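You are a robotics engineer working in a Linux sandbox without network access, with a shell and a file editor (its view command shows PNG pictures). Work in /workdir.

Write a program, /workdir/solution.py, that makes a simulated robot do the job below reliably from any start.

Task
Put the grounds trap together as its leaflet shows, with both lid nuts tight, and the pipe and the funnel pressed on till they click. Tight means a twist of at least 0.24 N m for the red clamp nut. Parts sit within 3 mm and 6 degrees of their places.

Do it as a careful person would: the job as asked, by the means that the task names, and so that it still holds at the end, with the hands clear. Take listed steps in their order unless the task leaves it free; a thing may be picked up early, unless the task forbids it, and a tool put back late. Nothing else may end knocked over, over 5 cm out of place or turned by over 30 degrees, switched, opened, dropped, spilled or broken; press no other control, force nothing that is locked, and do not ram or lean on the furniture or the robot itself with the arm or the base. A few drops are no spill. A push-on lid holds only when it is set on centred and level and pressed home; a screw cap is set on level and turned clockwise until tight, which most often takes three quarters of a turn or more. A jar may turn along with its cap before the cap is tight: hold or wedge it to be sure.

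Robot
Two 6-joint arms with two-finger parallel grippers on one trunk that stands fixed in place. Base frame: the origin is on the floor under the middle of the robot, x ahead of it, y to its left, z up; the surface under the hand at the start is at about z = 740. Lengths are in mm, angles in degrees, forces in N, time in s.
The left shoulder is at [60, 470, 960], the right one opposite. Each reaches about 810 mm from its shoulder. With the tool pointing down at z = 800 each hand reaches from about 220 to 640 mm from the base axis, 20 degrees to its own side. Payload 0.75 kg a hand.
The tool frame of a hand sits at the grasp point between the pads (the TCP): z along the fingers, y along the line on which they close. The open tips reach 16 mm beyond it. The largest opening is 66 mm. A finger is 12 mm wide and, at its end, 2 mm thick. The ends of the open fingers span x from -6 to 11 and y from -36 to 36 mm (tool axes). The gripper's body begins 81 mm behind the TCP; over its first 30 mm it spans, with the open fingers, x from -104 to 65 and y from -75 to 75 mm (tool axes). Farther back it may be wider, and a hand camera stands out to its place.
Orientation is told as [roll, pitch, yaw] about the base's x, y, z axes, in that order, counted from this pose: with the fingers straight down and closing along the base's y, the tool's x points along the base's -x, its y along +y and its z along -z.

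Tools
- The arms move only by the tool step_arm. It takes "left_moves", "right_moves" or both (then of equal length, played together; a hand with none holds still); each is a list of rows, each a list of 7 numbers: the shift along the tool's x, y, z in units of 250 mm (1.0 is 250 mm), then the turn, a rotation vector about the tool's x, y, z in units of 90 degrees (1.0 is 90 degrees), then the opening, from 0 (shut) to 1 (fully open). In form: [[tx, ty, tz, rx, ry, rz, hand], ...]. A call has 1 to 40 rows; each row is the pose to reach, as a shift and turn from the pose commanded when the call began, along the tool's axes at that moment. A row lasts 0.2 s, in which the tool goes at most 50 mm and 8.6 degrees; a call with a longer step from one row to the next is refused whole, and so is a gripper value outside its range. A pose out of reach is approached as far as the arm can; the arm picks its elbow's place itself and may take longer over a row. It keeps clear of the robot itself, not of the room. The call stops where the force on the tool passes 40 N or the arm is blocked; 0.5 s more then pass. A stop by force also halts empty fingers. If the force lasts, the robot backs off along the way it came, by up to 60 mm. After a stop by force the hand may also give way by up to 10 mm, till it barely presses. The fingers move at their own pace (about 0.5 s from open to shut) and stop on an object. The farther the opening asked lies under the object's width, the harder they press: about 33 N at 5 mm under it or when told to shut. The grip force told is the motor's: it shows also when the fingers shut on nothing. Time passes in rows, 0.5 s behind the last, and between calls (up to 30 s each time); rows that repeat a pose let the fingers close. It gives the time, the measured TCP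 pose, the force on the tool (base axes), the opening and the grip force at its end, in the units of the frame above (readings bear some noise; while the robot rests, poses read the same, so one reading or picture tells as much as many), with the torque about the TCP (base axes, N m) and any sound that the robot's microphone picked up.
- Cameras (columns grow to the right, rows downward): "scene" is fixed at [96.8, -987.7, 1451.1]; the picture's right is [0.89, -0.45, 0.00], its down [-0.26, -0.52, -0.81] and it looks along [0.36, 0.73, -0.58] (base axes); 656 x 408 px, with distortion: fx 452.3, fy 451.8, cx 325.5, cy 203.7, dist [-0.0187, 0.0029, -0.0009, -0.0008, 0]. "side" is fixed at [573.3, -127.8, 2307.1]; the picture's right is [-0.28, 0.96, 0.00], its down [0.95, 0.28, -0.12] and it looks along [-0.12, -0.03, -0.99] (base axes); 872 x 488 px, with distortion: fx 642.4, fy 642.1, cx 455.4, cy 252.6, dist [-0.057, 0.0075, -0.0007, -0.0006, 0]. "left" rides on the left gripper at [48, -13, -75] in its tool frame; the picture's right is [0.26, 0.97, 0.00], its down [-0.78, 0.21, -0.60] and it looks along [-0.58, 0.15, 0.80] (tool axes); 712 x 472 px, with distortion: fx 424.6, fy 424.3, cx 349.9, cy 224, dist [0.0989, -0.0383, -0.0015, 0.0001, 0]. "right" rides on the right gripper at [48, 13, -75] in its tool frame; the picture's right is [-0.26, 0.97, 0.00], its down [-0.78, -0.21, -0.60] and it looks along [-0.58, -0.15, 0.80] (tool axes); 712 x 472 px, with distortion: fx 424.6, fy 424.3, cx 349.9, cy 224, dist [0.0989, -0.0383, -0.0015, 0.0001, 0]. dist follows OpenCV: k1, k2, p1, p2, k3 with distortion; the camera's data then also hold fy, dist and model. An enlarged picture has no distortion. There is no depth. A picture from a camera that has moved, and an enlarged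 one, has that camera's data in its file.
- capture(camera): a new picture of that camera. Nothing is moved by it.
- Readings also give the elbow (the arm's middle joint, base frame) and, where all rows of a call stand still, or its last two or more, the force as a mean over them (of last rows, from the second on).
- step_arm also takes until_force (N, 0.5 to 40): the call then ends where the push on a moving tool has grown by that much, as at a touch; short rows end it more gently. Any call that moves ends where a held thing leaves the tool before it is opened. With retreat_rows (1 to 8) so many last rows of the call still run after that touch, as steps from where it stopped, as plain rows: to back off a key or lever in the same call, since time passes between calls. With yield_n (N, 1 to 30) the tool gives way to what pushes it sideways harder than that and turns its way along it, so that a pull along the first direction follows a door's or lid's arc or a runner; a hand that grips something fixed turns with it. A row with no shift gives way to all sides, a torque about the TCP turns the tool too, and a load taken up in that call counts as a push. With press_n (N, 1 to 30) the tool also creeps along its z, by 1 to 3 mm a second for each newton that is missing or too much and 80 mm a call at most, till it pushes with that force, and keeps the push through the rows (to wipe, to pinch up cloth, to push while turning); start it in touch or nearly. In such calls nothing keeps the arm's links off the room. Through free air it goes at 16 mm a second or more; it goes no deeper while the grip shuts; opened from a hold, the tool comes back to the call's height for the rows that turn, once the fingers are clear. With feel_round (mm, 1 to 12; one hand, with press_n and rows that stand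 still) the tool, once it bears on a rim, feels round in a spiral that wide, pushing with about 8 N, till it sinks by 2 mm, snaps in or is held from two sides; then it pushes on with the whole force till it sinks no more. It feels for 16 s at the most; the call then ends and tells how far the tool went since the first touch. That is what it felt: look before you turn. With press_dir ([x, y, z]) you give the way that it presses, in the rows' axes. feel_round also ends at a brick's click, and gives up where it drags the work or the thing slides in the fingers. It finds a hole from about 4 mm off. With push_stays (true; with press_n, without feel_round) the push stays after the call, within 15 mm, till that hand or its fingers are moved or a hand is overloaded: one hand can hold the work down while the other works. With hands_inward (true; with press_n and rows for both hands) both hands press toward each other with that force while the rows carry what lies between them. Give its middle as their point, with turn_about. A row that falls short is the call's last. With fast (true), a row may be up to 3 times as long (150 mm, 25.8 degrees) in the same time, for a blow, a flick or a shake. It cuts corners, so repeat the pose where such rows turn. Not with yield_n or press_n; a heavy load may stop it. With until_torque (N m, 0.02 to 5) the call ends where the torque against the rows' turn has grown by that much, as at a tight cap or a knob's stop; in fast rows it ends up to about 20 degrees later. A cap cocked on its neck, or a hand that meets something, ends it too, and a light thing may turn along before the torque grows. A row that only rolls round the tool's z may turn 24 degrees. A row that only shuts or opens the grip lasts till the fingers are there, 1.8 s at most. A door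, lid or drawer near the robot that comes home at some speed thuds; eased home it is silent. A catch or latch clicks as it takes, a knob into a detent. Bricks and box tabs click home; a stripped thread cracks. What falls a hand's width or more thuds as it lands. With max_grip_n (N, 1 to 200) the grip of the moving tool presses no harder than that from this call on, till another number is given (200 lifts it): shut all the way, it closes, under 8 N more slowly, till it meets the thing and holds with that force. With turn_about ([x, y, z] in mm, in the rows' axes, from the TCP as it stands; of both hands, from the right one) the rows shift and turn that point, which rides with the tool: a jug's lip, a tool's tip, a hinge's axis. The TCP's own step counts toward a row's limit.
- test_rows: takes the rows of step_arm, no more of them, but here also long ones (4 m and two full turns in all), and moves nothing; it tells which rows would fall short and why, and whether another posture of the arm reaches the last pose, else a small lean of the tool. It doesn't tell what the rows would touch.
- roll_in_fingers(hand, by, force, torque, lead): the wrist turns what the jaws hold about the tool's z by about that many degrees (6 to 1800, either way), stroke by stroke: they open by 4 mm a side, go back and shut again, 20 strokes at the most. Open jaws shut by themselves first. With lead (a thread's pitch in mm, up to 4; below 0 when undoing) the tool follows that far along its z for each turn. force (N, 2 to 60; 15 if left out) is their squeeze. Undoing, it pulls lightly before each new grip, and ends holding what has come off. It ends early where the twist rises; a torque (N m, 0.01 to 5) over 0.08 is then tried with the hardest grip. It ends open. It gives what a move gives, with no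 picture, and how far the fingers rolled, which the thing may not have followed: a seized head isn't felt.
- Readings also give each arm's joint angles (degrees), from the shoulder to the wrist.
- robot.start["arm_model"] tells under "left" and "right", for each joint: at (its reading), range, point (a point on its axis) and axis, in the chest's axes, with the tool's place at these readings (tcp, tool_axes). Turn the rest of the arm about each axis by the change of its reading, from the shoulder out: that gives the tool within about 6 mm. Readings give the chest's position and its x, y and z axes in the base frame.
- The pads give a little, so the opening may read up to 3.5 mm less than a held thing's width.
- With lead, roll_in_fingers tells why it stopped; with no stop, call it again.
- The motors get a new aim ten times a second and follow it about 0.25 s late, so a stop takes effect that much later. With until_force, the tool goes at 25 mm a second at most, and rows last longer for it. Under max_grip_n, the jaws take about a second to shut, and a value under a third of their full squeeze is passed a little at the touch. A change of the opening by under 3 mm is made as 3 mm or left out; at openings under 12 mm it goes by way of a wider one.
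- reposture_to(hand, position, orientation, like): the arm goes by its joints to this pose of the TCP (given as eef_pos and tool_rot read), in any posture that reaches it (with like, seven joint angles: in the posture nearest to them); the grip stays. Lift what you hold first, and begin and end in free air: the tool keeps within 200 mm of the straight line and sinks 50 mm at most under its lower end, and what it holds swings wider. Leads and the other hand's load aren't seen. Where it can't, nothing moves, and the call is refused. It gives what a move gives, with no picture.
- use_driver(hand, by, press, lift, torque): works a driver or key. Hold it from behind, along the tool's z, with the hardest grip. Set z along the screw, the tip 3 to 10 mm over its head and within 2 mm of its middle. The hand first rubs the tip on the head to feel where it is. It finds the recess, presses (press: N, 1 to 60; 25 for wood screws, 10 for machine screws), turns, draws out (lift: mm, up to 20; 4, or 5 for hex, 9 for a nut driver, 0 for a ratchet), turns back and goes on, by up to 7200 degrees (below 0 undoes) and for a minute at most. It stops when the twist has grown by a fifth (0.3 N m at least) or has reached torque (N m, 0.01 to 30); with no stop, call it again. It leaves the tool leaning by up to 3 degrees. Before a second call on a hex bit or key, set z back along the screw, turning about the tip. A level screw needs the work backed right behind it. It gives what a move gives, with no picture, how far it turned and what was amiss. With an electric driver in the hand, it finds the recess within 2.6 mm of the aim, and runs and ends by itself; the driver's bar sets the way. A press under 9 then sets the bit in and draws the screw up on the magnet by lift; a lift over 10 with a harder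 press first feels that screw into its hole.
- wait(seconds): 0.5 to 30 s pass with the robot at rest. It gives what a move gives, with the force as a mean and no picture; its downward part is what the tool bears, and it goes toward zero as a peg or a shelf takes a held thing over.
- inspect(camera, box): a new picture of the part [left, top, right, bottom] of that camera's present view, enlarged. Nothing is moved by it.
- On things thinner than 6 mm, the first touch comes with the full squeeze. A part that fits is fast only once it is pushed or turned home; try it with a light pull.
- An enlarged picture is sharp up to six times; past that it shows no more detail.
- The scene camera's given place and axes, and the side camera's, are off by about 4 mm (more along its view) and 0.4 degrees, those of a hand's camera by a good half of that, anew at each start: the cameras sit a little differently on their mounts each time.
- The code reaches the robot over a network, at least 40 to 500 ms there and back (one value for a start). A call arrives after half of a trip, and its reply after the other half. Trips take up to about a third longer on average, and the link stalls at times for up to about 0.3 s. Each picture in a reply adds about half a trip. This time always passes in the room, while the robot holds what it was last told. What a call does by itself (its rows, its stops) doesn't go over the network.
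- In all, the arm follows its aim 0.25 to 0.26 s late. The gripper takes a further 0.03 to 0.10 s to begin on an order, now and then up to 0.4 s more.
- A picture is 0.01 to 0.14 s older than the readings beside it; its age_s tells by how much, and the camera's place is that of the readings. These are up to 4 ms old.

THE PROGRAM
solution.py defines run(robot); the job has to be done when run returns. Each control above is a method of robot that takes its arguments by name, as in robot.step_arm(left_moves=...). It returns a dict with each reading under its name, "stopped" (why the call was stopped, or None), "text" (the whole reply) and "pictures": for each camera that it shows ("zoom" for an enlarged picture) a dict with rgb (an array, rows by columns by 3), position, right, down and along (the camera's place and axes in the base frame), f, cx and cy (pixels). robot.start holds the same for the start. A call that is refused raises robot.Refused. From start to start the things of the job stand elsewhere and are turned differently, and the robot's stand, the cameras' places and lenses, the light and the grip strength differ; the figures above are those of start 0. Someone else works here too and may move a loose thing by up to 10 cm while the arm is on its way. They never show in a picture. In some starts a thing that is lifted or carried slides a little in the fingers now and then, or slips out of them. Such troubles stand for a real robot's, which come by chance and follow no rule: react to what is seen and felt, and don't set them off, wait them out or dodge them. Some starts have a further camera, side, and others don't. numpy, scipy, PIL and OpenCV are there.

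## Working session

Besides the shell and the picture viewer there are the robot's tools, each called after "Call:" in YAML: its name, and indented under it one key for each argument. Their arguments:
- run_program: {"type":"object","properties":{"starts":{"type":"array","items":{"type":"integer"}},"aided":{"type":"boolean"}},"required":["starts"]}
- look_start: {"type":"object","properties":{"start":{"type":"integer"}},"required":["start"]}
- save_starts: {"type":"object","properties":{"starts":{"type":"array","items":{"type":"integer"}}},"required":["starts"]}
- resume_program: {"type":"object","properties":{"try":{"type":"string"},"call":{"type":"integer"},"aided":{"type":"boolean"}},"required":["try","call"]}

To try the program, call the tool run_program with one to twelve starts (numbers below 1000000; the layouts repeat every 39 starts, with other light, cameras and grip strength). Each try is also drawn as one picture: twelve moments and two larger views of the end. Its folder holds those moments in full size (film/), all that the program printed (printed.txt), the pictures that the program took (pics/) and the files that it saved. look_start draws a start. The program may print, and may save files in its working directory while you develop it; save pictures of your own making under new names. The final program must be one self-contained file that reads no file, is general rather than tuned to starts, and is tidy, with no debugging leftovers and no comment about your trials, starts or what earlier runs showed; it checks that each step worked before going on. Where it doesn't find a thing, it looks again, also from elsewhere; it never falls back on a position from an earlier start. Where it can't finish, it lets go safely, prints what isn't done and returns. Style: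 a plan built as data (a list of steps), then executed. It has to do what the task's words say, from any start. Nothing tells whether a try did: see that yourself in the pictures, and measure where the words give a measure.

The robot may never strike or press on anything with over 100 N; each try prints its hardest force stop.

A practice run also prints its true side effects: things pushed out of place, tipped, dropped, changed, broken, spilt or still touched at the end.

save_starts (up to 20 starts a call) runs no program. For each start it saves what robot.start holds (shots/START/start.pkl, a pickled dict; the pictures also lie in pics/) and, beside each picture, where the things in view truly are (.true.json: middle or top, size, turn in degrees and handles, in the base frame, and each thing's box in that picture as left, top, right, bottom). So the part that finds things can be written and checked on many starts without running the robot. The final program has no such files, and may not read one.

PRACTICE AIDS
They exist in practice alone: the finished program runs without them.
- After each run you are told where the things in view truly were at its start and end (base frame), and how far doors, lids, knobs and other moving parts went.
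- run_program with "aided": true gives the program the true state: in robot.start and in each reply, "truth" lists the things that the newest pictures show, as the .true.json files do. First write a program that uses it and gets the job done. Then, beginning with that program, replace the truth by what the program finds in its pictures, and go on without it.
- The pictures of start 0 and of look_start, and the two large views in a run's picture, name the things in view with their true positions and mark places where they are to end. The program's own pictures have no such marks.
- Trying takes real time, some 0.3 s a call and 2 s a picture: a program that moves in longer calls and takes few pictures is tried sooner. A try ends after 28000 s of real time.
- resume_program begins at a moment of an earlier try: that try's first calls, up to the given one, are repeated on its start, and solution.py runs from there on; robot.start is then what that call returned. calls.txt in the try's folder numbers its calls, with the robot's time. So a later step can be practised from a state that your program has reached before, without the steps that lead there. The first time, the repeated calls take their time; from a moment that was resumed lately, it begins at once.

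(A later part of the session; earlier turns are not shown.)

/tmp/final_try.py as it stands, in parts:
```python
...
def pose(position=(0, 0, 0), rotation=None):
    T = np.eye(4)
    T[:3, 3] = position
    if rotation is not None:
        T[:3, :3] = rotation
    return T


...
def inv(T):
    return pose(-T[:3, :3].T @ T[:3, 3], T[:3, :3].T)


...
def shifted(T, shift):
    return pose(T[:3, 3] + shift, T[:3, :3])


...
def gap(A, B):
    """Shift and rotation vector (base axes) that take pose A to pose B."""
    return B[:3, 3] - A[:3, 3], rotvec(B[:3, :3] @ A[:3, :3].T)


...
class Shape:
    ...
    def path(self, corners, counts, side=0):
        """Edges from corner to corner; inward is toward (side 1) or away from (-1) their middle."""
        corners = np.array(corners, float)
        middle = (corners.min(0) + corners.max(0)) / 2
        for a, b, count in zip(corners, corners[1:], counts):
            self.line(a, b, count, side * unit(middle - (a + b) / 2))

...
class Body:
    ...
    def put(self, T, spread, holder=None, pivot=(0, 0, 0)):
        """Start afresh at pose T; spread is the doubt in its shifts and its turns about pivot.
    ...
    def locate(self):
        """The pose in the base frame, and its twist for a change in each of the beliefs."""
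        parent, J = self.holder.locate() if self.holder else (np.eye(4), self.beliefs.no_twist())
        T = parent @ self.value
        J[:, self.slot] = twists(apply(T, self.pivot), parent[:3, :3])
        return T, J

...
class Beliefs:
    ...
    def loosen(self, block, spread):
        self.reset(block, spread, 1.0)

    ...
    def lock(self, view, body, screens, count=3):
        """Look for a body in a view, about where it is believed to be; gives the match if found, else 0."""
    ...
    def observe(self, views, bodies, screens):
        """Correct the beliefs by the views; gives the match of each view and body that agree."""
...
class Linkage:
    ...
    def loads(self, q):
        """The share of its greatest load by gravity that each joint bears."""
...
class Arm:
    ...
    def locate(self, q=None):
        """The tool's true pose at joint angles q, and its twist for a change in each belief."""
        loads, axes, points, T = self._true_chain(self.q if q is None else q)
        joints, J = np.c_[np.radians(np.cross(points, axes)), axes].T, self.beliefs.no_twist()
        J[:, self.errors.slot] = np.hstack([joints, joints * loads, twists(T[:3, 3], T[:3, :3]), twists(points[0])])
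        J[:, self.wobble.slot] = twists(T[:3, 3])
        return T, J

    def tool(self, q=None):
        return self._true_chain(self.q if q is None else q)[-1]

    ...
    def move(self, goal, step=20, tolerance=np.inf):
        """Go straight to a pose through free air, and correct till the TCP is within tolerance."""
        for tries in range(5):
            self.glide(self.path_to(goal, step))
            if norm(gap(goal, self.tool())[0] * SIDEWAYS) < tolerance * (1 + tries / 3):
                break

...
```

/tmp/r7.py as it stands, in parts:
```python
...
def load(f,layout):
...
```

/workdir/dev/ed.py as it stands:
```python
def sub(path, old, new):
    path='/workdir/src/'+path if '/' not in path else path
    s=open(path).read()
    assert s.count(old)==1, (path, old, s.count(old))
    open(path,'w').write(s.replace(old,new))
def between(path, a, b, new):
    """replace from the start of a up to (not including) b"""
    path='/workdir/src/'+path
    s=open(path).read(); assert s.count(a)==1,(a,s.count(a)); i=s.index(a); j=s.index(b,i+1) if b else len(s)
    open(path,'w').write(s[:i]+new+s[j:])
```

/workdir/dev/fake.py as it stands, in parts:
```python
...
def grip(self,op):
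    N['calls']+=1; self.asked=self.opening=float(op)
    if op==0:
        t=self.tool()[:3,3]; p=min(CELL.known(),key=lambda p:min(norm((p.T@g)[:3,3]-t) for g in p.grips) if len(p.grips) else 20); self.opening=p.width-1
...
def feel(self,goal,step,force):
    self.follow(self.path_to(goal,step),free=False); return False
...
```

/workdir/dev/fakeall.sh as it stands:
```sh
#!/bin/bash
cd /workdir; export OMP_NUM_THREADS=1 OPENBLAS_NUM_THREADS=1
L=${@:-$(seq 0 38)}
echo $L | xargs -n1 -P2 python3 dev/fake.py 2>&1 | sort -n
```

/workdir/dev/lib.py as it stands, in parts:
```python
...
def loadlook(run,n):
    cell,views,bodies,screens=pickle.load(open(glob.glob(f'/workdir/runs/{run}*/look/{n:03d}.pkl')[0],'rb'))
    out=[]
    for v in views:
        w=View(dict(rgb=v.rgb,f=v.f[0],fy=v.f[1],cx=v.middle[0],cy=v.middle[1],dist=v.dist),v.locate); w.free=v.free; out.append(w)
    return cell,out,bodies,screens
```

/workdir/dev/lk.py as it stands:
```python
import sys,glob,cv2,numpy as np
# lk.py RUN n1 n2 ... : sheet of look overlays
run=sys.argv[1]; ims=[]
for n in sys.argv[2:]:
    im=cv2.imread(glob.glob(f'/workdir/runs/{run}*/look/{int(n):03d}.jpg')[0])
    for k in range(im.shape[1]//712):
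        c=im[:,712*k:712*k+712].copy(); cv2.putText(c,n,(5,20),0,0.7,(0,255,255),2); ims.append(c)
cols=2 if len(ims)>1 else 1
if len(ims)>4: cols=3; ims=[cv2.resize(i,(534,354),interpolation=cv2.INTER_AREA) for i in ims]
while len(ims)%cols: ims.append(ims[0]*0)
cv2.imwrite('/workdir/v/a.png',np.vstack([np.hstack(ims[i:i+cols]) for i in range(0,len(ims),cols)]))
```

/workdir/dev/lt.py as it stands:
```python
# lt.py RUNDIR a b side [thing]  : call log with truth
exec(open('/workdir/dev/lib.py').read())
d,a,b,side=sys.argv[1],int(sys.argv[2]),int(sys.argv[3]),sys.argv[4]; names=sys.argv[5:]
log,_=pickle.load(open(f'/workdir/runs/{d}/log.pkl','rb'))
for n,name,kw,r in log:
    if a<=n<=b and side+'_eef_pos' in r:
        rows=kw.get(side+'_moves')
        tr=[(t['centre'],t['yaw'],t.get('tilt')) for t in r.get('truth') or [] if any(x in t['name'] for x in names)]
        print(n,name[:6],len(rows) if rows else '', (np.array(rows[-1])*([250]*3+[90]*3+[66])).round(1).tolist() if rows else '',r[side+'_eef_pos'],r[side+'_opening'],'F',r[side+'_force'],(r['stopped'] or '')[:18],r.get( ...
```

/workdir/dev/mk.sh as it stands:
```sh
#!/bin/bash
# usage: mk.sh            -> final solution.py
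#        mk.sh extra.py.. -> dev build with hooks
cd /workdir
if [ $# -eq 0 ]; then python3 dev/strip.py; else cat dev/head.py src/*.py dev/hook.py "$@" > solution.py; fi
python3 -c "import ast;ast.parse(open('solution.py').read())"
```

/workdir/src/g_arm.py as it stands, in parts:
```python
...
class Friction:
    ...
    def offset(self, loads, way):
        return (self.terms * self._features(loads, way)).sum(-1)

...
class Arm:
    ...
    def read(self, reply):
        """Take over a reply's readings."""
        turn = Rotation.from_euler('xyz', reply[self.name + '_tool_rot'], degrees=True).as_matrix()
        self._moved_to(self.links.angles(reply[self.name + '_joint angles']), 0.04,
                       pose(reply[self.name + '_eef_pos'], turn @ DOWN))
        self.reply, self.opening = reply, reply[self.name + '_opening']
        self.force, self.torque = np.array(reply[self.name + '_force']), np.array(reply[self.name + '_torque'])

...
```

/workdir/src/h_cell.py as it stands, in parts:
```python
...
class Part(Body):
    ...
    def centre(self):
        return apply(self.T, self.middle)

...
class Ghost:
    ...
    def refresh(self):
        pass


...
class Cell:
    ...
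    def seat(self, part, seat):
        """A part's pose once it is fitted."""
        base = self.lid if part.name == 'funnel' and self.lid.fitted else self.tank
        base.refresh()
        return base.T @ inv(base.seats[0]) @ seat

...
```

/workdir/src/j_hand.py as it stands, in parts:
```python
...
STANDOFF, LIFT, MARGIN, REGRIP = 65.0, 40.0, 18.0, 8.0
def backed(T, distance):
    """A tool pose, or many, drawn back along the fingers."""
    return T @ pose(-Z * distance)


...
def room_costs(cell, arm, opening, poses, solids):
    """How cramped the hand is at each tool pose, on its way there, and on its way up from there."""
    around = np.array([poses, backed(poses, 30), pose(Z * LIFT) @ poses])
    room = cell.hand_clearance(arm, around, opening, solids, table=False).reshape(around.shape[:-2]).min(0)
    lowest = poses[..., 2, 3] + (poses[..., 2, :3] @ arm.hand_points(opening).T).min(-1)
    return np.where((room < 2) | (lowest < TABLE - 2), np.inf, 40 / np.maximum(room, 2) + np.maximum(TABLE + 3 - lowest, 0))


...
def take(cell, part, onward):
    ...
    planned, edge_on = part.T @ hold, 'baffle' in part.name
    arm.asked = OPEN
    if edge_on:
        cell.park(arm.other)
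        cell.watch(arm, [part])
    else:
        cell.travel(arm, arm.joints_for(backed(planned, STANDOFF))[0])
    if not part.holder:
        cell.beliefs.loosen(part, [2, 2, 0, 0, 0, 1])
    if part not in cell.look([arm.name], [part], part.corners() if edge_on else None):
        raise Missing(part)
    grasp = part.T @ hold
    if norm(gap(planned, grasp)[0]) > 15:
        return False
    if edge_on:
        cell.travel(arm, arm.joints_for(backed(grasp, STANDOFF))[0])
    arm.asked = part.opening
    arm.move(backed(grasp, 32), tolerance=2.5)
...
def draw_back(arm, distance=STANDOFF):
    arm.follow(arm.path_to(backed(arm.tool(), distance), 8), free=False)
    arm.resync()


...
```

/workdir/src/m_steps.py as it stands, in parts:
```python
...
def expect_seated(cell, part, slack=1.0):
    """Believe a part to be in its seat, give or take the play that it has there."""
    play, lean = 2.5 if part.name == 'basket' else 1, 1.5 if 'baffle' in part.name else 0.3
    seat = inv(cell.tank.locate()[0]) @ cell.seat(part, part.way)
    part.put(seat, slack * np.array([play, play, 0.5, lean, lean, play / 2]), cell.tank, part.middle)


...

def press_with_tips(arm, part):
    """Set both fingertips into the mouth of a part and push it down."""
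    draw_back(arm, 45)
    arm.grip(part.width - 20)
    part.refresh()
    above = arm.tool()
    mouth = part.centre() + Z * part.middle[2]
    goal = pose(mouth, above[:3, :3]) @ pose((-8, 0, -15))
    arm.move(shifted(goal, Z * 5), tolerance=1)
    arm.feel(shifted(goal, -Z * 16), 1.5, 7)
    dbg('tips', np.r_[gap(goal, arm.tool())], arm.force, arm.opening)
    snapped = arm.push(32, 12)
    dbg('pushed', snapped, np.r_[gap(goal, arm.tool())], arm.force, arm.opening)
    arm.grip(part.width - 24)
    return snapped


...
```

```bash
cd /workdir; cat > /tmp/t3.py <<'EOF'
exec(open('/workdir/dev/lib.py').read())
cell=pickle.load(open('/workdir/runs/040_start125/cp_417.pkl','rb'))
a=cell.arms['right']; q=np.array([ 89.92,55.91,41.3,-92.47,61.58,-96.17])
print(a.links.loads(q), a.friction.offset(a.links.loads(q),0), a.friction.offset(a.links.loads(q),np.ones(6)))
print(a.friction.terms)
EOF
timeout 200 python3 /tmp/t3.py; sed -n '/^class Friction/,/^def finger_hulls/p' src/g_arm.py
```

```text
[ 0.    0.99  1.09 -0.87 -0.13  0.  ] [ 1.09  2.63  0.14 -1.29  0.14  1.06] [ 0.57  1.2  -0.4  -1.4   0.    0.47]
[[ 1.09  0.    0.52  0.  ]
 [ 0.66  2.    0.79  0.65]
 [-0.44  0.54  0.44  0.09]
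 [-1.43 -0.16 -0.17  0.31]
 [ 0.14  0.01  0.16 -0.15]
 [ 1.06  0.    0.58  0.  ]]
class Friction:
    """How far each joint comes to rest from its aim, by its load and the way it last went."""

    def __init__(self):
        self.terms = np.array([[0, 0, 0.25, 0], [0, 1, 0.75, 0.6], [0, 0, 0.45, 0],
                               [0, 0, 0.25, 0], [0, 0, 0.25, 0], [0, 0, 0.25, 0]], float)
        self.P = np.tile(np.diag([0.3, 0.5, 0.1, 0.15]) ** 2, (6, 1, 1))

    @staticmethod
    def _features(loads, way):
        return np.stack([1 + 0 * loads, loads, -way + 0 * loads, -way * np.abs(loads)], -1)

    def offset(self, loads, way):
        return (self.terms * self._features(loads, way)).sum(-1)

    def learn(self, loads, way, error):
        """A joint that was to stand still tells by its creeping, but less."""
        features, noise = self._features(loads, way), np.where(way, [0.1, 0.25, 0.22, 0.13, 0.17, 0.13], 0.4)
        self.P[:, 0, 0] += 0.05 ** 2
        spread = np.einsum('jab,jb->ja', self.P, features)
        gain = spread / ((spread * features).sum(1) + noise ** 2)[:, None]
        self.terms += gain * np.clip(error * np.where(way, 1, 2), -1.5, 1.5)[:, None]
        self.P -= gain[:, :, None] * spread[:, None]

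    def forget_drift(self):
        self.terms[:, 0] = self.P[:, 0] = self.P[:, :, 0] = 0
        self.P[:, 0, 0] = 0.22 ** 2


class Arm:
    """One arm. Joint angles q are as the motors read; poses are where the fingers truly are."""

    ERRORS = [2.2] * 6 + [0, 0.6, 0.6, 0.25, 0.25, 0] + [0.8] * 3 + [0.25] * 3 + [1.2] * 3 + [0.12] * 3
    WOBBLE = [0.45] * 3 + [0.09] * 3
    STIFFNESS = np.array([2.5, 4.5, 5.5, 1.1, 2.8, 0.3])  # N m for a degree

    def __init__(self, robot, name, beliefs):
        start = robot.start
        self.robot, self.name, self.beliefs = robot, name, beliefs
        self.links, self.friction = Linkage(start['arm_model'][name], start['chest position']), Friction()
        self.side = np.sign(self.links.shoulder[1])
        self.errors, self.wobble = Numbers(beliefs, self.ERRORS), Numbers(beliefs, self.WOBBLE)
        self.q = self.links.angles(start[name + '_joint angles'])
        self.read(start)
        self.commanded, self.in_step = self.links.forward(self.q), False
        self.asked, self.held, self.other, self.sounds = OPEN, None, None, ''
        self.parked = np.array([20 * self.side, -30, 90, 0, 110, 0])
        self.lens = Lens(start['pictures'][name], np.eye(4))
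        self.told_mount = inv(self.links.forward(self.q)) @ camera_pose(start['pictures'][name])
        self.mount = self.measure_mount(start['pictures'][name])
        self.finger_points = np.vstack([scatter(hull, 7) for hull in finger_hulls(0)[2:]])
        self.body_points = np.vstack([scatter(hull, 14) for hull in body_hulls(self.side)])

    def measure_mount(self, picture):
        """The camera's pose on the tool, from where it sees its own fingers."""
        beliefs = Beliefs()
        camera, fingers = Body(beliefs), Body(beliefs, finger_shape(self.opening))
        camera.put(self.told_mount, [3.5] * 3 + [0.25] * 3)
        beliefs.lock(View(picture, camera.locate), fingers, ())
        return camera.value

    def read(self, reply):
        """Take over a reply's readings."""
        turn = Rotation.from_euler('xyz', reply[self.name + '_tool_rot'], degrees=True).as_matrix()
        self._moved_to(self.links.angles(reply[self.name + '_joint angles']), 0.04,
                       pose(reply[self.name + '_eef_pos'], turn @ DOWN))
        self.reply, self.opening = reply, reply[self.name + '_opening']
        self.force, self.torque = np.array(reply[self.name + '_force']), np.array(reply[self.name + '_torque'])

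    def read_picture(self, picture):
        """Take over the pose that a picture of this arm's camera was made from; the joints creep at rest."""
        self._moved_to(self.q, 1.0, camera_pose(picture) @ inv(self.told_mount))

    def _moved_to(self, q, spread, T):
        """Joint angles and the tool's pose together are finer than either."""
        miss = np.r_[gap(self.links.forward(q), T)]
        J, weights = self.links.jacobian(q), np.repeat([0.15, 0.05], 3) ** -2.0
        q = q + np.linalg.solve(J.T @ (J * weights[:, None]) + np.eye(6) / spread ** 2, J.T @ (weights * miss))
        keep = np.exp(-np.abs(q - self.q).max() / 20)
        self.q, self.wobble.value = q, self.wobble.value * keep
        self.beliefs.reset(self.wobble, self.wobble.spread * np.sqrt(1 - keep ** 2), keep)

    def _corrections(self):
        offsets, sag, tool, base = self.errors.value.reshape(4, 6)
        lean = rot(base[3:])
        return (offsets, sag, pose(tool[:3], rot(tool[3:])),
                pose(base[:3] + self.links.shoulder - lean @ self.links.shoulder, lean))

    def _true_chain(self, q):
        offsets, sag, tool, base = self._corrections()
        loads = self.links.loads(q)
        axes, points, T = self.links.chain(q + offsets + sag * loads)
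        T = base @ T @ tool
        return loads, axes, points, pose(T[:3, 3] + self.wobble.value[:3], rot(self.wobble.value[3:]) @ T[:3, :3])

    def locate(self, q=None):
        """The tool's true pose at joint angles q, and its twist for a change in each belief."""
        loads, axes, points, T = self._true_chain(self.q if q is None else q)
        joints, J = np.c_[np.radians(np.cross(points, axes)), axes].T, self.beliefs.no_twist()
        J[:, self.errors.slot] = np.hstack([joints, joints * loads, twists(T[:3, 3], T[:3, :3]), twists(points[0])])
        J[:, self.wobble.slot] = twists(T[:3, 3])
        return T, J

    def tool(self, q=None):
        return self._true_chain(self.q if q is None else q)[-1]

    def locate_camera(self, q):
        T, J = self.locate(q)
        return T @ self.mount, J

    def joints_for(self, T):
        """Joint angles for one true pose or many, and the reach to spare (below 0: out of reach)."""
        offsets, sag, tool, base = self._corrections()
        T = np.array(T)
        T[..., :3, 3] -= self.wobble.value[:3]
        T[..., :3, :3] = rot(-self.wobble.value[3:]) @ T[..., :3, :3]
        q, spare = self.links.inverse(inv(base) @ T @ inv(tool))
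        q = q - offsets - sag * self.links.loads(q - offsets)
        q[..., 5] = wrap(q[..., 5])
        room = np.minimum(q - self.links.low, self.links.high - q).min(-1) - 5
        room = np.minimum(room, np.minimum(q[..., 4] - 15, 110 - np.abs(q[..., 3])))
        return q, np.minimum(np.minimum(spare - 3, 10 * room), 10 * (q[..., 2] - self.links.crook - 9))

    def hand_points(self, opening):
        """Points all over the hand, in the tool's axes."""
        finger = self.finger_points + Y * opening / 2
        return np.vstack([finger, finger * (1, -1, 1), self.body_points])

    def balls(self, q):
        """Centres and radii of balls that cover the arm and its hand."""
        _, points, T = self.links.chain(q + self.errors.value[:6])
        hand = [(0, 0, -15), (0, -40, -75), (0, 40, -75), (45, 0, -90), (-70, 0, -115), (0, 0, -150)]
        centres = np.vstack([np.linspace(points[0], points[2], 6), np.linspace(points[2], points[3], 6), apply(T, hand)])
        return centres, np.array([60] * 7 + [50] * 5 + [45, 55, 55, 40, 50, 60], float)

    def call(self, control, **arguments):
        try:
            reply = control(**arguments)
        except self.robot.Refused as refusal:
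            raise Trouble(f'the robot refused a call: {refusal}') from None
        self.sounds += str(reply.get('heard', ''))
        for arm in (self, self.other):
            arm.read(reply)

    def command(self, poses, **options):
        """One call, with a row for each pose; gives the robot's reason if it stopped."""
        path, steps = [self.commanded, *poses], inv(self.commanded) @ np.array(poses)
        turns = np.unwrap([rotvec(step) for step in steps], period=360, axis=0)
        rows = np.c_[steps[:, :3, 3] / 250, turns / 90, np.full(len(steps), self.asked / OPEN)].tolist()
        self.call(self.robot.step_arm, **{self.name + '_moves': rows}, **options)
        stopped = self.reply['stopped'] or ('out of reach' if 'out of reach' in self.reply['text'] else None)
        self.commanded = path[-1]
        if stopped or 'press_n' in options:
            self.commanded, self.in_step = self._left_at(path, stopped), False
        if self.held and self.asked == 0 and self.opening < self.held.width - 7:
            part, self.held = self.held, None
            part.rest(part.locate()[0], 0)
            raise Missing(part, 'slipped out of the fingers')
        return stopped

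    def send(self, aims, **options):
        """Command the aims (joint angles), a row or more for each."""
        poses = [self.commanded]
        for aim in aims:
            last, T = poses[-1], self.links.forward(aim)
            shift, turn = gap(last, T)
            count = int(max(norm(shift) / 48, norm(turn) / 8.3) / (2.5 if options.get('fast') else 1)) + 1
            poses += [between(last, T, (k + 1) / count) for k in range(count)]
        while len(poses) > 1:
            some = list(itertools.takewhile(lambda T: norm(gap(poses[0], T)[1]) < 170, poses[1:39]))
            corner = bool(options.get('fast')) and len(some) + 1 < len(poses)
            stopped = self.command(some + some[-1:] * 2 * corner, **options)
            if stopped:
                return stopped
            poses = poses[len(some):]
        return None

    def _left_at(self, path, stopped):
        """The commanded pose after a call that stopped or pressed: it lies above the measured one by the arm's sag."""
        aim = self.q - 0.8 * self.friction.offset(self.links.loads(self.q), 0)
        here = self.links.forward(aim if stopped else aim + self.strain(self.q, -self.force))
        options = [between(a, b, share) for a, b in zip(path, path[1:]) for share in np.linspace(0, 1, 5)]
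        return min(options, key=lambda T: norm(gap(T, here)[0])) if 'line' in str(stopped) else here

    def resync(self):
        """In free air, make the robot's commanded pose known again after a stop."""
        if not self.in_step:
            self.friction.forget_drift()
            T = self.links.forward(self.q - self.friction.offset(self.links.loads(self.q), 0))
            angles = Rotation.from_matrix(T[:3, :3] @ DOWN).as_euler('xyz', degrees=True)
            self.call(self.robot.reposture_to, hand=self.name, position=T[:3, 3].tolist(),
                      orientation=angles.tolist(), like=list(self.reply[self.name + '_joint angles']))
            self.commanded, self.in_step = T, True

    def strain(self, q, force):
        """How far the aims have to lie beyond joint angles q for the TCP to exert a force."""
        return np.degrees(np.asarray(force) @ self.links.jacobian(q)[:3]) / 1000 / self.STIFFNESS

    def follow(self, path, free=True, forces=None, **options):
        """Lead the joints along a path of readings. In free air, they end at ease and teach their friction."""
        aims, last, way = [], self.q, np.zeros(6)
        for q in path:
            moves = np.abs(q - last) > 0.06
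            way, last = np.where(moves, np.sign(q - last), way), np.where(moves, q, last)
            aims.append(q - self.friction.offset(self.links.loads(q), way))
        if forces is not None:
            aims = [aim + self.strain(q, force) for aim, q, force in zip(aims, path, forces)]
        loads = self.links.loads(path[-1])
        ease = [path[-1] - self.friction.offset(loads, 0)] * free
        stopped = self.send(aims + [aims[-1]] * 2 + ease, **options)
        if free and not stopped and np.abs(self.q - path[-1]).max() > 4:
            self.in_step, stopped = False, 'it did not follow'
        if free and not stopped:
            self.friction.learn(loads, way, self.q - path[-1])
        return stopped

    def path_to(self, goal, step, start=None):
        """Joint angles along the straight way of the tool to a pose, about step mm apart."""
        here = self.tool(start)
        shift, turn = gap(here, goal)
        count = int(max(norm(shift), 5 * norm(turn)) / step) + 1
        path, spare = self.joints_for([between(here, goal, (k + 1) / count) for k in range(count)])
        if spare.min() < -25 or np.abs(np.diff(np.vstack([self.q, path]), axis=0)).max() > 60:
            raise Trouble(f'the {self.name} arm cannot reach that far')
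        return path

    def glide(self, path):
        stopped = self.follow(path)
        if stopped:
            raise Trouble(f'the {self.name} arm was stopped: {stopped}')

    def move(self, goal, step=20, tolerance=np.inf):
        """Go straight to a pose through free air, and correct till the TCP is within tolerance."""
        for tries in range(5):
            self.glide(self.path_to(goal, step))
            if norm(gap(goal, self.tool())[0] * SIDEWAYS) < tolerance * (1 + tries / 3):
                break

    def aim(self, goal, points):
        """Line up by the light joints, so that the shoulder alone brings points of the tool to where they are at goal.

        The shoulder and the elbow move in jerks of some millimetres. Gives the joint angles at goal.
        """
        def misses(q):
            T = self.tool(q)
            shifts = (apply(goal, points) - apply(T, points)) * SIDEWAYS
            return np.r_[shifts.ravel() / np.sqrt(len(points)), 0.7 * gap(T, goal)[1][:2]]
        for tries in range(6):
            J = np.array([misses(self.q) - misses(self.q + turn) for turn in np.eye(6)]).T
            step = np.linalg.solve(J.T @ J + np.diag([1, 0, 1e6, 0.1, 0.1, 0.3]), J.T @ misses(self.q))
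            light = self.q + step * (1, 0, 0, 1, 1, 1)
            if tries == 5 or np.abs(apply(self.tool(light) - self.tool(), points) * SIDEWAYS).max() < 0.45 + 0.1 * tries:
                return self.q + step * (0, 1, 0, 0, 0, 0)
            self.glide([light])

    def feel(self, goal, step, force, first=()):
        """Go by some first joint angles and straight on toward a pose, till something pushes back; tells if it did."""
        return bool(self.follow([*first, *self.path_to(goal, step, *first[-1:])], free=False, until_force=force))

    def feel_round(self, force):
        """Let the part in the hand seek a hole below it, and sink into that."""
        self.stay(press_n=force, feel_round=4, press_dir=(-self.tool()[2, :3]).tolist())

    def push(self, limit, give):
        """Push straight down, harder and harder, till something snaps or the tool has sunk by give."""
        start, height, exerted = self.q, self.tool()[2, 3], np.zeros(3)
        way = np.sign(self.strain(start, -Z).round(2))
        for wanted in (*range(8, limit, 4), limit, limit):
            exerted += np.clip(self.force - Z * wanted, -8, 8) * (0.5, 0.5, 0.8)
            aim = start + self.strain(start, exerted) - self.friction.offset(self.links.loads(start), way)
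            if 'snap' in self.sounds or height - self.tool()[2, 3] > give or self.send([aim] * 2):
                break
        self.ease()
        return 'snap' in self.sounds

    def stay(self, rows=2, **options):
        """Hold the commanded pose for some rows."""
        return self.command([self.commanded] * rows, **options)

    def ease(self):
        """Stop pushing, and stay put."""
        self.send([self.q - self.friction.offset(self.links.loads(self.q), 0)])

    def roll(self, angle, step=23.5, **options):
        """Let the fingers reach their opening, then roll the wrist alone to an angle, by a step to a row."""
        turns = np.linspace(0, angle - self.q[5], int(abs(angle - self.q[5]) / step) + 2)
        return self.command([self.commanded @ flat(0, 0, 0, turn) for turn in turns], **options)

    def grip(self, opening):
        self.asked = float(np.clip(opening, 0, OPEN))
        self.stay(max_grip_n=200)
```

```bash
cd /workdir; cat > /tmp/e2.py <<'EOF'
import sys; sys.path.insert(0,'dev')
from ed import *
between('m_steps.py', "def press_with_tips", "    arm.feel(shifted(goal, -Z * 16), 1.5, 7)", '''def press_with_tips(arm, part):
    """Set both fingertips into the mouth of a part and push it down."""
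    draw_back(arm)
    part.refresh()
    goal = pose(part.centre() + Z * part.middle[2], arm.tool()[:3, :3]) @ pose((-8, 0, -15))
    arm.move(shifted(goal, Z * 16), tolerance=2.5)
    arm.grip(part.width - 20)
    arm.move(shifted(goal, Z * 5), tolerance=1)
''')
sub('j_hand.py', "around = np.array([poses, backed(poses, 30), pose(Z * LIFT) @ poses])", "around = np.array([poses, backed(poses, 30), backed(poses, STANDOFF), pose(Z * LIFT) @ poses])")
sub('j_hand.py', "        cell.beliefs.loosen(part, [2, 2, 0, 0, 0, 1])\n", "        cell.beliefs.loosen(part, [2.5, 2.5, 0, 2, 2, 1] if edge_on else [2, 2, 0, 0, 0, 1])\n")
EOF
python3 /tmp/e2.py; sed -n '/^def press_with_tips/,/^def press_on/p' src/m_steps.py; cat > /tmp/l2.py <<'EOF'
exec(open('/workdir/dev/lib.py').read())
for n in (228,239):
    cell,views,bodies,screens=loadlook('040_start125',n)
    b=bodies[0]; cell.beliefs.loosen(b,[1.5,1.5,0,2,2,0]); b.refresh(); T0=b.T
    print(cell.beliefs.lock(views[0],b,screens), np.r_[gap(T0,b.T)])
for n in (215,218,228,231):
  for sp in ([5,5,2.5,1.5,1.5,2.5],[6,6,4,7,7,2],[8,8,4,10,10,2]):
    cell,views,bodies,screens=loadlook('040_start78',n)
    b=bodies[-1]; seat=inv(cell.tank.locate()[0])@cell.seat(b,b.way); b.put(seat,sp,cell.tank,b.middle); T0=b.T; t=time.process_time()
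    m=cell.beliefs.observe(views,bodies,screens)
    print(n,sp,[round(m.get((v,b),0),2) for v in views], np.r_[gap(T0,b.T)], b.centre(), '%.1fs'%(time.process_time()-t))
EOF
timeout 300 python3 /tmp/l2.py
```

```text
def press_with_tips(arm, part):
    """Set both fingertips into the mouth of a part and push it down."""
    draw_back(arm)
    part.refresh()
    goal = pose(part.centre() + Z * part.middle[2], arm.tool()[:3, :3]) @ pose((-8, 0, -15))
    arm.move(shifted(goal, Z * 16), tolerance=2.5)
    arm.grip(part.width - 20)
    arm.move(shifted(goal, Z * 5), tolerance=1)
    arm.feel(shifted(goal, -Z * 16), 1.5, 7)
    dbg('tips', np.r_[gap(goal, arm.tool())], arm.force, arm.opening)
    snapped = arm.push(32, 12)
    dbg('pushed', snapped, np.r_[gap(goal, arm.tool())], arm.force, arm.opening)
    arm.grip(part.width - 24)
    return snapped


def press_on(cell, part):
0.8426346255104614 [ 1.14  5.55  0.17  5.16 -0.15 -0.02]
0.7736013807542046 [-1.34  8.33  0.16  5.53  0.87  0.26]
215 [5, 5, 2.5, 1.5, 1.5, 2.5] [0, 0.46] [  0.38 -13.47  -1.63   1.73   0.69   0.01] [309.43 -50.9  817.92] 1.0s
215 [6, 6, 4, 7, 7, 2] [0.5, 0] [10.77 -8.71 -3.25 13.21 -1.95 -0.46] [318.19 -53.08 815.37] 1.2s
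215 [8, 8, 4, 10, 10, 2] [0.54, 0] [10.3  -8.11 -3.21 13.71 -1.53 -1.14] [317.92 -52.78 815.35] 1.0s
218 [5, 5, 2.5, 1.5, 1.5, 2.5] [0, 0.45] [ -4.74 -11.19  -0.67   2.71   0.69  -0.01] [304.35 -49.22 818.8 ] 0.9s
218 [6, 6, 4, 7, 7, 2] [0.78, 0.57] [ 0.41  0.75  6.51 15.5  -0.74  0.25] [308.65 -44.98 824.75] 0.9s
218 [8, 8, 4, 10, 10, 2] [0.66, 0.58] [ 0.49  0.69  6.49 15.45 -0.81  0.31] [308.7  -45.01 824.74] 0.8s
228 [5, 5, 2.5, 1.5, 1.5, 2.5] [0.4, 0] [-2.71 -7.08  5.53  2.58  4.81 -0.14] [308.95 -45.61 824.89] 0.8s
228 [6, 6, 4, 7, 7, 2] [0.7, 0.65] [ 0.45  1.7   6.56 16.34 -0.56  0.23] [308.86 -45.1  824.67] 0.7s
228 [8, 8, 4, 10, 10, 2] [0.69, 0.65] [ 0.34  1.36  6.58 16.08 -0.34 -0.86] [308.79 -45.29 824.74] 0.7s
231 [5, 5, 2.5, 1.5, 1.5, 2.5] [0.4, 0] [-4.43 -8.15  5.53  1.89  6.05  0.04] [308.39 -46.24 824.83] 0.7s
231 [6, 6, 4, 7, 7, 2] [0.69, 0.67] [-0.07  1.14  6.87 15.72 -0.35  0.35] [308.88 -45.28 825.08] 0.9s
231 [8, 8, 4, 10, 10, 2] [0.69, 0.66] [-0.07  1.15  6.86 15.73 -0.37  0.47] [308.88 -45.28 825.07] 0.9s
```

```bash
cd /workdir; cat > /tmp/e3.py <<'EOF'
import sys; sys.path.insert(0,'dev')
from ed import *
sub('m_steps.py', """    play, lean = 2.5 if part.name == 'basket' else 1, 1.5 if 'baffle' in part.name else 0.3
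""", """    play = 2.5 if part.name == 'basket' else 1
    lean = 1.5 if 'baffle' in part.name or part.name in ('standpipe', 'funnel') else 0.3
""")
sub('m_steps.py', "np.array([play, play, 0.5, lean, lean, play / 2])", "np.array([play, play, 0.6, lean, lean, play / 2])")
EOF
python3 /tmp/e3.py; dev/mk.sh /dev/null; (SEED=3 timeout 2400 dev/fakeall.sh > /tmp/fakeall.txt 2>&1 &)
```

```text
(no output)
```

Call:
run_program:
  starts: [117,103,108,113]
  aided: true

```text
start 117: the program ran to its end; ended at 1717 s after 700 calls; force stops 1, the hardest at 40 N; side effects: none; picture: runs/041_start117/film.png
truly, at the start (base frame, mm): grounds trap tank middle [491.0, -190.0, 813.0], turned -86.0 degrees; white baffle middle [520.0, 97.0, 811.0], turned -90.0 degrees; orange baffle middle [520.0, 153.0, 811.0], turned -90.0 degrees; strainer basket middle [596.0, 265.0, 780.0], turned -49.0 degrees; trap lid middle [443.0, -515.0, 758.0], turned -163.0 degrees; white standpipe middle [379.0, 152.0, 759.0], turned 41.0 degrees; red clamp nut middle [329.0, -180.0, 748.0], turned -131.0 degrees; red clamp nut middle [255.0, 53.0, 748.0], turned 153.0 degrees; blue inlet funnel middle [313.0, -72.0, 765.0], turned -119.0 degrees
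truly, at the end (base frame, mm): grounds trap tank middle [321.0, 15.0, 813.0], turned -90.0 degrees; white baffle middle [320.0, 30.0, 806.0], turned -90.0 degrees; orange baffle middle [320.0, -35.0, 807.0], turned -90.0 degrees; strainer basket middle [321.0, 95.0, 820.0], turned -90.0 degrees; trap lid middle [320.0, 15.0, 888.0], turned -90.0 degrees; white standpipe middle [321.0, -84.0, 819.0], turned 164.0 degrees; red clamp nut middle [321.0, -141.0, 883.0], turned 158.0 degrees; red clamp nut middle [320.0, 171.0, 883.0], turned -156.0 degrees; blue inlet funnel middle [320.0, 100.0, 900.0], turned 91.0 degrees
truly, parts that move: brown mailer left inner wall turns from 90 (shut) to 0 (open) degrees: 0 at the start, 0 to 0 on the way, 0 at the end; brown mailer left wall top turns from 90 (shut) to 0 (open) degrees: 0 at the start, 0 to 0 on the way, 0 at the end; brown mailer left outer wall turns from 90 (shut) to 0 (open) degrees: -0 at the start, -0 to -0 on the way, -0 at the end; brown mailer left back ear turns from 90 (shut) to 0 (open) degrees: 0 at the start, 0 to 0 on the way, 0 at the end
the standpipe did not click
the standpipe is not where it was
the standpipe slipped out of the fingers
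the standpipe did not click
The grounds trap is put together.

start 103: the program ran to its end; ended at 473 s after 164 calls; force stops 0; side effects: none; picture: runs/041_start103/film.png
truly, at the start (base frame, mm): grounds trap tank middle [469.0, 168.0, 813.0], turned -90.0 degrees; white baffle middle [470.0, 397.0, 811.0], turned -90.0 degrees; orange baffle middle [470.0, 453.0, 811.0], turned -90.0 degrees; strainer basket middle [433.0, 540.0, 780.0], turned -87.0 degrees; trap lid middle [451.0, -208.0, 758.0], turned 87.0 degrees; white standpipe middle [264.0, 496.0, 759.0], turned 111.0 degrees; red clamp nut middle [324.0, 168.0, 748.0], turned -29.0 degrees; red clamp nut middle [263.0, 372.0, 748.0], turned -117.0 degrees; blue inlet funnel middle [337.0, 393.0, 765.0], turned -21.0 degrees
truly, at the end (base frame, mm): grounds trap tank middle [363.0, 127.0, 813.0], turned -118.0 degrees; white baffle middle [470.0, 397.0, 811.0], turned -90.0 degrees; orange baffle middle [470.0, 453.0, 811.0], turned -90.0 degrees; strainer basket middle [433.0, 540.0, 780.0], turned -87.0 degrees; trap lid middle [451.0, -208.0, 758.0], turned 87.0 degrees; white standpipe middle [258.0, 481.0, 760.0], turned 0.0 degrees; red clamp nut middle [297.0, 562.0, 748.0], turned 136.0 degrees; red clamp nut middle [263.0, 372.0, 748.0], turned -117.0 degrees; blue inlet funnel middle [337.0, 393.0, 765.0], turned -21.0 degrees
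truly, parts that move: brown mailer left lid wing turns from 90 (shut) to 0 (open) degrees: 0 at the start, 0 to 0 on the way, 0 at the end; brown mailer left inner wall turns from 90 (shut) to 0 (open) degrees: 0 at the start, 0 to 0 on the way, 0 at the end; brown mailer left back ear turns from 90 (shut) to 0 (open) degrees: 0 at the start, 0 to 0 on the way, 0 at the end; brown mailer left outer wall turns from 90 (shut) to 0 (open) degrees: -0 at the start, -0 to -0 on the way, -0 at the end; brown mailer left wall top turns from 90 (shut) to 0 (open) degrees: 0 at the start, 0 to 0 on the way, 0 at the end
the standpipe is not where it was
the standpipe is not where it was
the standpipe is not where it was
the standpipe is not where it was
the standpipe is not where it was
the standpipe is not where it was
Not done: press the standpipe on; slide the white baffle in; slide the orange baffle in; set the basket in; put the lid on; tighten the first nut; tighten the second nut; press the funnel on; take the hands away

start 108: the program ran to its end; ended at 1198 s after 443 calls; force stops 1, the hardest at 49 N; side effects: none; picture: runs/041_start108/film.png
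truly, at the start (base frame, mm): grounds trap tank middle [507.0, -109.0, 813.0], turned -92.0 degrees; white baffle middle [520.0, 147.0, 811.0], turned -90.0 degrees; orange baffle middle [520.0, 203.0, 811.0], turned -90.0 degrees; strainer basket middle [609.0, 309.0, 780.0], turned 66.0 degrees; trap lid middle [451.0, -423.0, 758.0], turned 11.0 degrees; white standpipe middle [290.0, 311.0, 759.0], turned -14.0 degrees; red clamp nut middle [340.0, -241.0, 748.0], turned 118.0 degrees; red clamp nut middle [324.0, -158.0, 748.0], turned -165.0 degrees; blue inlet funnel middle [348.0, 113.0, 765.0], turned -131.0 degrees; trap leaflet middle [766.0, -389.0, 873.0], turned -89.0 degrees
truly, at the end (base frame, mm): grounds trap tank middle [318.0, 53.0, 813.0], turned -92.0 degrees; white baffle middle [318.0, 69.0, 806.0], turned -93.0 degrees; orange baffle middle [315.0, 3.0, 807.0], turned -92.0 degrees; strainer basket middle [320.0, 133.0, 820.0], turned 87.0 degrees; trap lid middle [319.0, 53.0, 888.0], turned -92.0 degrees; white standpipe middle [313.0, -46.0, 819.0], turned 109.0 degrees; red clamp nut middle [311.0, -103.0, 883.0], turned -2.0 degrees; red clamp nut middle [324.0, 209.0, 883.0], turned -30.0 degrees; blue inlet funnel middle [323.0, 137.0, 900.0], turned -34.0 degrees
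truly, parts that move: brown mailer left inner wall turns from 90 (shut) to 0 (open) degrees: 0 at the start, 0 to 0 on the way, 0 at the end; brown mailer left wall top turns from 90 (shut) to 0 (open) degrees: 0 at the start, 0 to 0 on the way, 0 at the end
the left arm was stopped: stopped in row 3 (left hand): the force on the tool passed its limit at 49 N (the readings are from after the stop); the commanded pose is now the measured one
The grounds trap is put together.

start 113: the program ran to its end; ended at 306 s after 101 calls; force stops 0; side effects: none; picture: runs/041_start113/film.png
truly, at the start (base frame, mm): grounds trap tank middle [575.0, 114.0, 813.0], turned -174.0 degrees; white baffle middle [470.0, 297.0, 811.0], turned -90.0 degrees; orange baffle middle [470.0, 354.0, 811.0], turned -90.0 degrees; strainer basket middle [371.0, 479.0, 780.0], turned 97.0 degrees; trap lid middle [403.0, -271.0, 758.0], turned 7.0 degrees; white standpipe middle [277.0, 350.0, 759.0], turned -123.0 degrees; red clamp nut middle [486.0, -72.0, 748.0], turned 171.0 degrees; red clamp nut middle [317.0, -63.0, 748.0], turned -147.0 degrees; blue inlet funnel middle [283.0, 248.0, 765.0], turned -88.0 degrees
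truly, at the end (base frame, mm): grounds trap tank middle [393.0, 117.0, 813.0], turned -157.0 degrees; white baffle middle [470.0, 297.0, 811.0], turned -90.0 degrees; orange baffle middle [470.0, 354.0, 811.0], turned -90.0 degrees; strainer basket middle [371.0, 479.0, 780.0], turned 97.0 degrees; trap lid middle [403.0, -271.0, 758.0], turned 7.0 degrees; white standpipe middle [549.0, 443.0, 760.0], turned 1.0 degrees; red clamp nut middle [486.0, -72.0, 748.0], turned 171.0 degrees; red clamp nut middle [324.0, 311.0, 748.0], turned -11.0 degrees; blue inlet funnel middle [283.0, 248.0, 765.0], turned -88.0 degrees
the left arm cannot reach that far
the left arm cannot reach that far
the left arm cannot reach that far
the left arm cannot reach that far
the left arm cannot reach that far
the left arm cannot reach that far
Not done: bring the tank within reach; press the standpipe on; slide the white baffle in; slide the orange baffle in; set the basket in; put the lid on; tighten the first nut; tighten the second nut; press the funnel on; take the hands away
```

```bash
cd /workdir; grep -v ' ok ' /tmp/fakeall.txt | cut -c1-200; wc -l /tmp/fakeall.txt; grep -n -e standp -e TROUBLE runs/041_start103/dbg.txt | cut -c1-150 | head -50; echo; grep -v -e '  try ' runs/041_start113/dbg.txt | tail -32 | cut -c1-200
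```

```text
39 /tmp/fakeall.txt
26:[31]   try standpipe [487.  -4.] 0 match 0.44 seen 361
27:[31]   try standpipe [ 648. -201.] -90 match 0.53 seen 383
28:[31]   try standpipe [ 703. -296.] 180 match 0.00 seen 418
29:[31]   try standpipe [485. -52.] 0 match 0.00 seen 341
30:[33]   try standpipe [ 638.9 -198.4] -83 match 0.00 seen 336
33:[37]   try standpipe [493. 348.] 180 match 0.45 seen 108
34:[37]   try standpipe [470. 301.] 90 match 0.00 seen 176
35:[37]   try standpipe [489. 344.] 0 match 0.00 seen 122
36:[37]   try standpipe [536. 391.] -90 match 0.46 seen 194
37:[39]   try standpipe [515.3 392. ] 87 match 0.00 seen 339
52:[45]   try standpipe [325. 434.] 0 match 0.00 seen 278
53:[45]   try standpipe [403.5 387.7] 120 match 0.00 seen 170
54:[45]   try standpipe [305.8 492.9] 165 match 0.54 seen 191
55:[45]   try standpipe [387. 674.] 0 match 0.00 seen 270
56:[47]   try standpipe [305.  491.3] -179 match 0.81 seen 332
99:[58] stopover standpipe [268.1 497.8 759.5] (array([260. , 480. , 759.5]), array([-0., -1.,  0.]))
100:[60] look 0.2s standp 0.86(170) d2.2/0.2
101:[63] grasp standpipe left 16 1 miss [ 0.6 -0.5  1.2 -0.2 -0.3 -0.1] open 37.2 cost 6.4
111:[100] == checkpoint step (<function press_on at 0x7f76f71a54e0>, 'standpipe') t=296 pics 27
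112:[103] look 0.3s standp 0.00(279) d0.0/0.0
113:[103] TROUBLE Missing('the standpipe is not where it was') 
114:[105]   try standpipe [264. 447.] 90 match 0.43 seen 253
115:[105]   try standpipe [317.8 366.9] 165 match 0.00 seen 234
116:[105]   try standpipe [293.7 613.5] -30 match 0.00 seen 244
117:[105]   try standpipe [311.3 640.7] -45 match 0.00 seen 330
118:[107]   try standpipe [264. 447.] 90 match 0.52 seen 219
119:[107]   try standpipe [349. 628.] 0 match 0.00 seen 349
120:[107]   try standpipe [290.2 605.1] -15 match 0.00 seen 250
121:[107]   try standpipe [383.5 476.3] -120 match 0.00 seen 206
122:[109]   try standpipe [262.  445.6] 92 match 0.61 seen 338
123:[111] look 0.2s standp 0.00(282) d0.0/0.0
124:[111] TROUBLE Missing('the standpipe is not where it was') 
125:[113]   try standpipe [264. 447.] 90 match 0.54 seen 245
126:[113]   try standpipe [349. 628.] 0 match 0.00 seen 364
127:[113]   try standpipe [293.7 613.5] -30 match 0.00 seen 251
128:[113]   try standpipe [317.8 370.9] 165 match 0.00 seen 187
129:[115]   try standpipe [262.  445.7] 92 match 0.70 seen 340
130:[117] look 0.2s standp 0.00(280) d0.0/0.0
131:[117] TROUBLE Missing('the standpipe is not where it was') 
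132:[119]   try standpipe [264. 447.] 90 match 0.55 seen 244
133:[119]   try standpipe [349. 628.] 0 match 0.00 seen 366
134:[119]   try standpipe [383.5 476.3] -120 match 0.00 seen 205
135:[119]   try standpipe [317.8 370.9] 165 match 0.00 seen 187
136:[121]   try standpipe [262.5 445.8] 89 match 0.70 seen 338
143:[124]   try standpipe [316. -36.] 0 match 0.00 seen 425
144:[124]   try standpipe [ 384. -341.] -90 match 0.00 seen 219
145:[124]   try standpipe [174. -63.] -90 match 0.00 seen 361
146:[124]   try standpipe [ 302.5 -120.3] 60 match 0.00 seen 166
149:[128]   try standpipe [235.5  91.7] 120 match 0.00 seen 139
150:[128]   try standpipe [223.1  93.8] -105 match 0.00 seen 5

[12] look 0.3s tank 0.66(2610) d1.4/0.1
[15] look 0.2s tank 0.64(3229) d2.6/0.4
[17] look 0.4s tank 0.64(3067) d0.4/0.0
[21] look 0.5s tank 0.65(2543) d6.1/0.6
[24] look 0.4s tank 0.64(2619) d1.5/0.1
[28] look 0.2s tank 0.69(2852) d0.5/0.0
[28] == checkpoint step (<function find_parts at 0x7f3ae56c0a40>, None) t=82 pics 8
[50] == checkpoint step (<function find_leaflet at 0x7f3ae56c0ae0>, None) t=130 pics 20
[53] leaflet True [ 722.  -239.5  740. ] -87.8624439670496
[53] == checkpoint step (<function bring_tank at 0x7f3ae56c0720>, None) t=138 pics 21
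[53] chart [575.9 114.9] -174 stay inf best 69.8 goal [362.9 102. ] -150 (array([427.5, 134. ]), '-171')
[53] stopover standpipe [278.3 350.6 759.4] (array([540. , 445. , 759.5]), array([0., 1., 0.]))
[55] look 0.2s standp 0.53(339) d0.3/0.1
[59] grasp standpipe left 8 23 miss [ 1.2 -0.3 -0.  -0.3 -0.1 -0.4] open 36.9 cost 8.0
[63] put down False [ 1.9 -1.1 -1.  -0.2 -0.2  0.1] F [-3.8  0.6  0.8]
[65] stopover first nut [318.7 -65.  747.7] (array([325. , 310. , 747.7]), array([0., 0., 1.]))
[68] look 0.2s first  0.62(171) d1.8/0.0
[72] grasp first nut left 2 6 miss [0.6 1.  2.8 0.  0.  0.2] open 32.9 cost 7.5
[77] put down False [ 0.3  0.4 -0.9 -0.  -0.2  0.3] F [ 1.3 -1.2  1.1]
[82] look 0.4s tank 0.64(1747) d0.4/0.2
[86] slid tank left [139. -42. 112.] [10.6 -2.8  0. ] 31 miss [ 3.3  5.7 -4.9  0.6 -0.1  1.8] F [13.4  2.8  0.3] 3.8
[91] look 0.5s tank 0.68(3268) d12.1/6.1
[91] chart [432.2 151.8] -165 stay inf best 46.3 goal [317.8  42. ] -110 (array([353.6,  45.1]), '-147')
[93] look 0.3s tank 0.54(846) d0.7/0.2
[97] slid tank left [139.  42. 112.] [9.5 5.5 0. ] 31 miss [32.1 88.6 -5.5  0.9  0.  -9.2] F [ 9.4 17.   0.8] 3.0
[99] TROUBLE Trouble('the left arm cannot reach that far') 
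[99] TROUBLE Trouble('the left arm cannot reach that far') 
[99] TROUBLE Trouble('the left arm cannot reach that far') 
[99] TROUBLE Trouble('the left arm cannot reach that far') 
[99] TROUBLE Trouble('the left arm cannot reach that far') 
[99] TROUBLE Trouble('the left arm cannot reach that far') 
[101] END t=306 pics 26 cpu 110
```

```bash
cd /workdir; python3 dev/lk.py 041_start103 103 111; timeout 60 python3 dev/lt.py 041_start113 93 101 left tank | cut -c1-220; python3 - <<'EOF'
import pickle
log,_=pickle.load(open('/workdir/runs/041_start113/log.pkl','rb'))
for n,name,kw,r in log:
    if 96<=n<=99: print(n,r['left_joint angles'],r['time'],[l for l in r['text'].split('\n') if not l.startswith(('left_','right_','chest','time'))])
EOF
```

```text
94 step_a 5 [1.1, 0.2, 27.4, 0.3, 0.1, 0.1, 24.0] [309.2, 75.1, 891.6] 24.1 F [0.3, 0.1, -0.2]   ([431.0, 151.0, 813.0], -165.0, 0)
95 step_a 8 [0.0, -0.4, 37.8, -0.0, -0.0, -0.1, 24.0] [307.5, 77.0, 855.5] 24.1 F [-0.7, 1.7, -0.7]   ([431.0, 151.0, 813.0], -165.0, 0)
96 step_a 2 [0.0, 0.0, 0.0, 0.0, 0.0, 0.0, 0.0] [307.5, 77.0, 855.6] 2.9 F [-0.1, 3.0, -0.1]   ([431.0, 151.0, 813.0], -165.0, 0)
97 step_a 33 [127.1, 109.9, 2.9, -1.9, 0.1, -16.1, 0.0] [291.3, 23.9, 850.3] 3.0 F [9.4, 17.0, 0.8]   ([399.0, 122.0, 813.0], -156.0, 0)
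98 step_a 1 [0.9, 0.2, -2.9, 0.0, 0.4, 0.0, 0.0] [285.3, 19.0, 850.5] 2.9 F [9.3, 12.1, 0.0]   ([393.0, 117.0, 813.0], -157.0, 0)
99 step_a 2 [0.0, 0.0, 0.0, 0.0, 0.0, 0.0, 24.0] [276.1, 13.0, 850.6] 25.1 F [6.0, 5.9, -2.2]   ([393.0, 117.0, 813.0], -157.0, 0)
100 repost   [277.1, 13.4, 850.4] 24.0 F [0.3, 0.9, 0.2]   ([393.0, 117.0, 813.0], -157.0, 0)
101 step_a 27 [-496.2, -157.7, -352.7, 8.8, -9.8, 91.8, 24.0] [244.5, 538.5, 1200.8] 23.8 F [-1.2, -0.1, -2.4]   ([393.0, 117.0, 813.0], -157.0, 0)
96 [57.5, 29.2, 0.0, 88.1, 0.6, 62.9, 162.1] 293.1 ["left joints allow a turn about the tool's z of: [330.0, -10.0]"]
97 [62.5, 37.2, 0.0, 74.9, 0.2, 69.1, 175.8] 296.7 ['left hand out of reach, approached as far as the arm can: row 15 (row 15: joint 6 at its end (1 is at the shoulder); short by 6.0 mm and 1.0 degrees)', "left joints allow a turn about the tool's z of: [350.0, 0.0]"]
98 [63.2, 37.5, 0.0, 74.4, 0.7, 69.3, 175.8] 297.7 ["left joints allow a turn about the tool's z of: [350.0, 0.0]"]
99 [64.1, 37.5, 0.0, 74.4, 1.5, 68.9, 175.6] 298.9 ["left joints allow a turn about the tool's z of: [350.0, 0.0]"]
```

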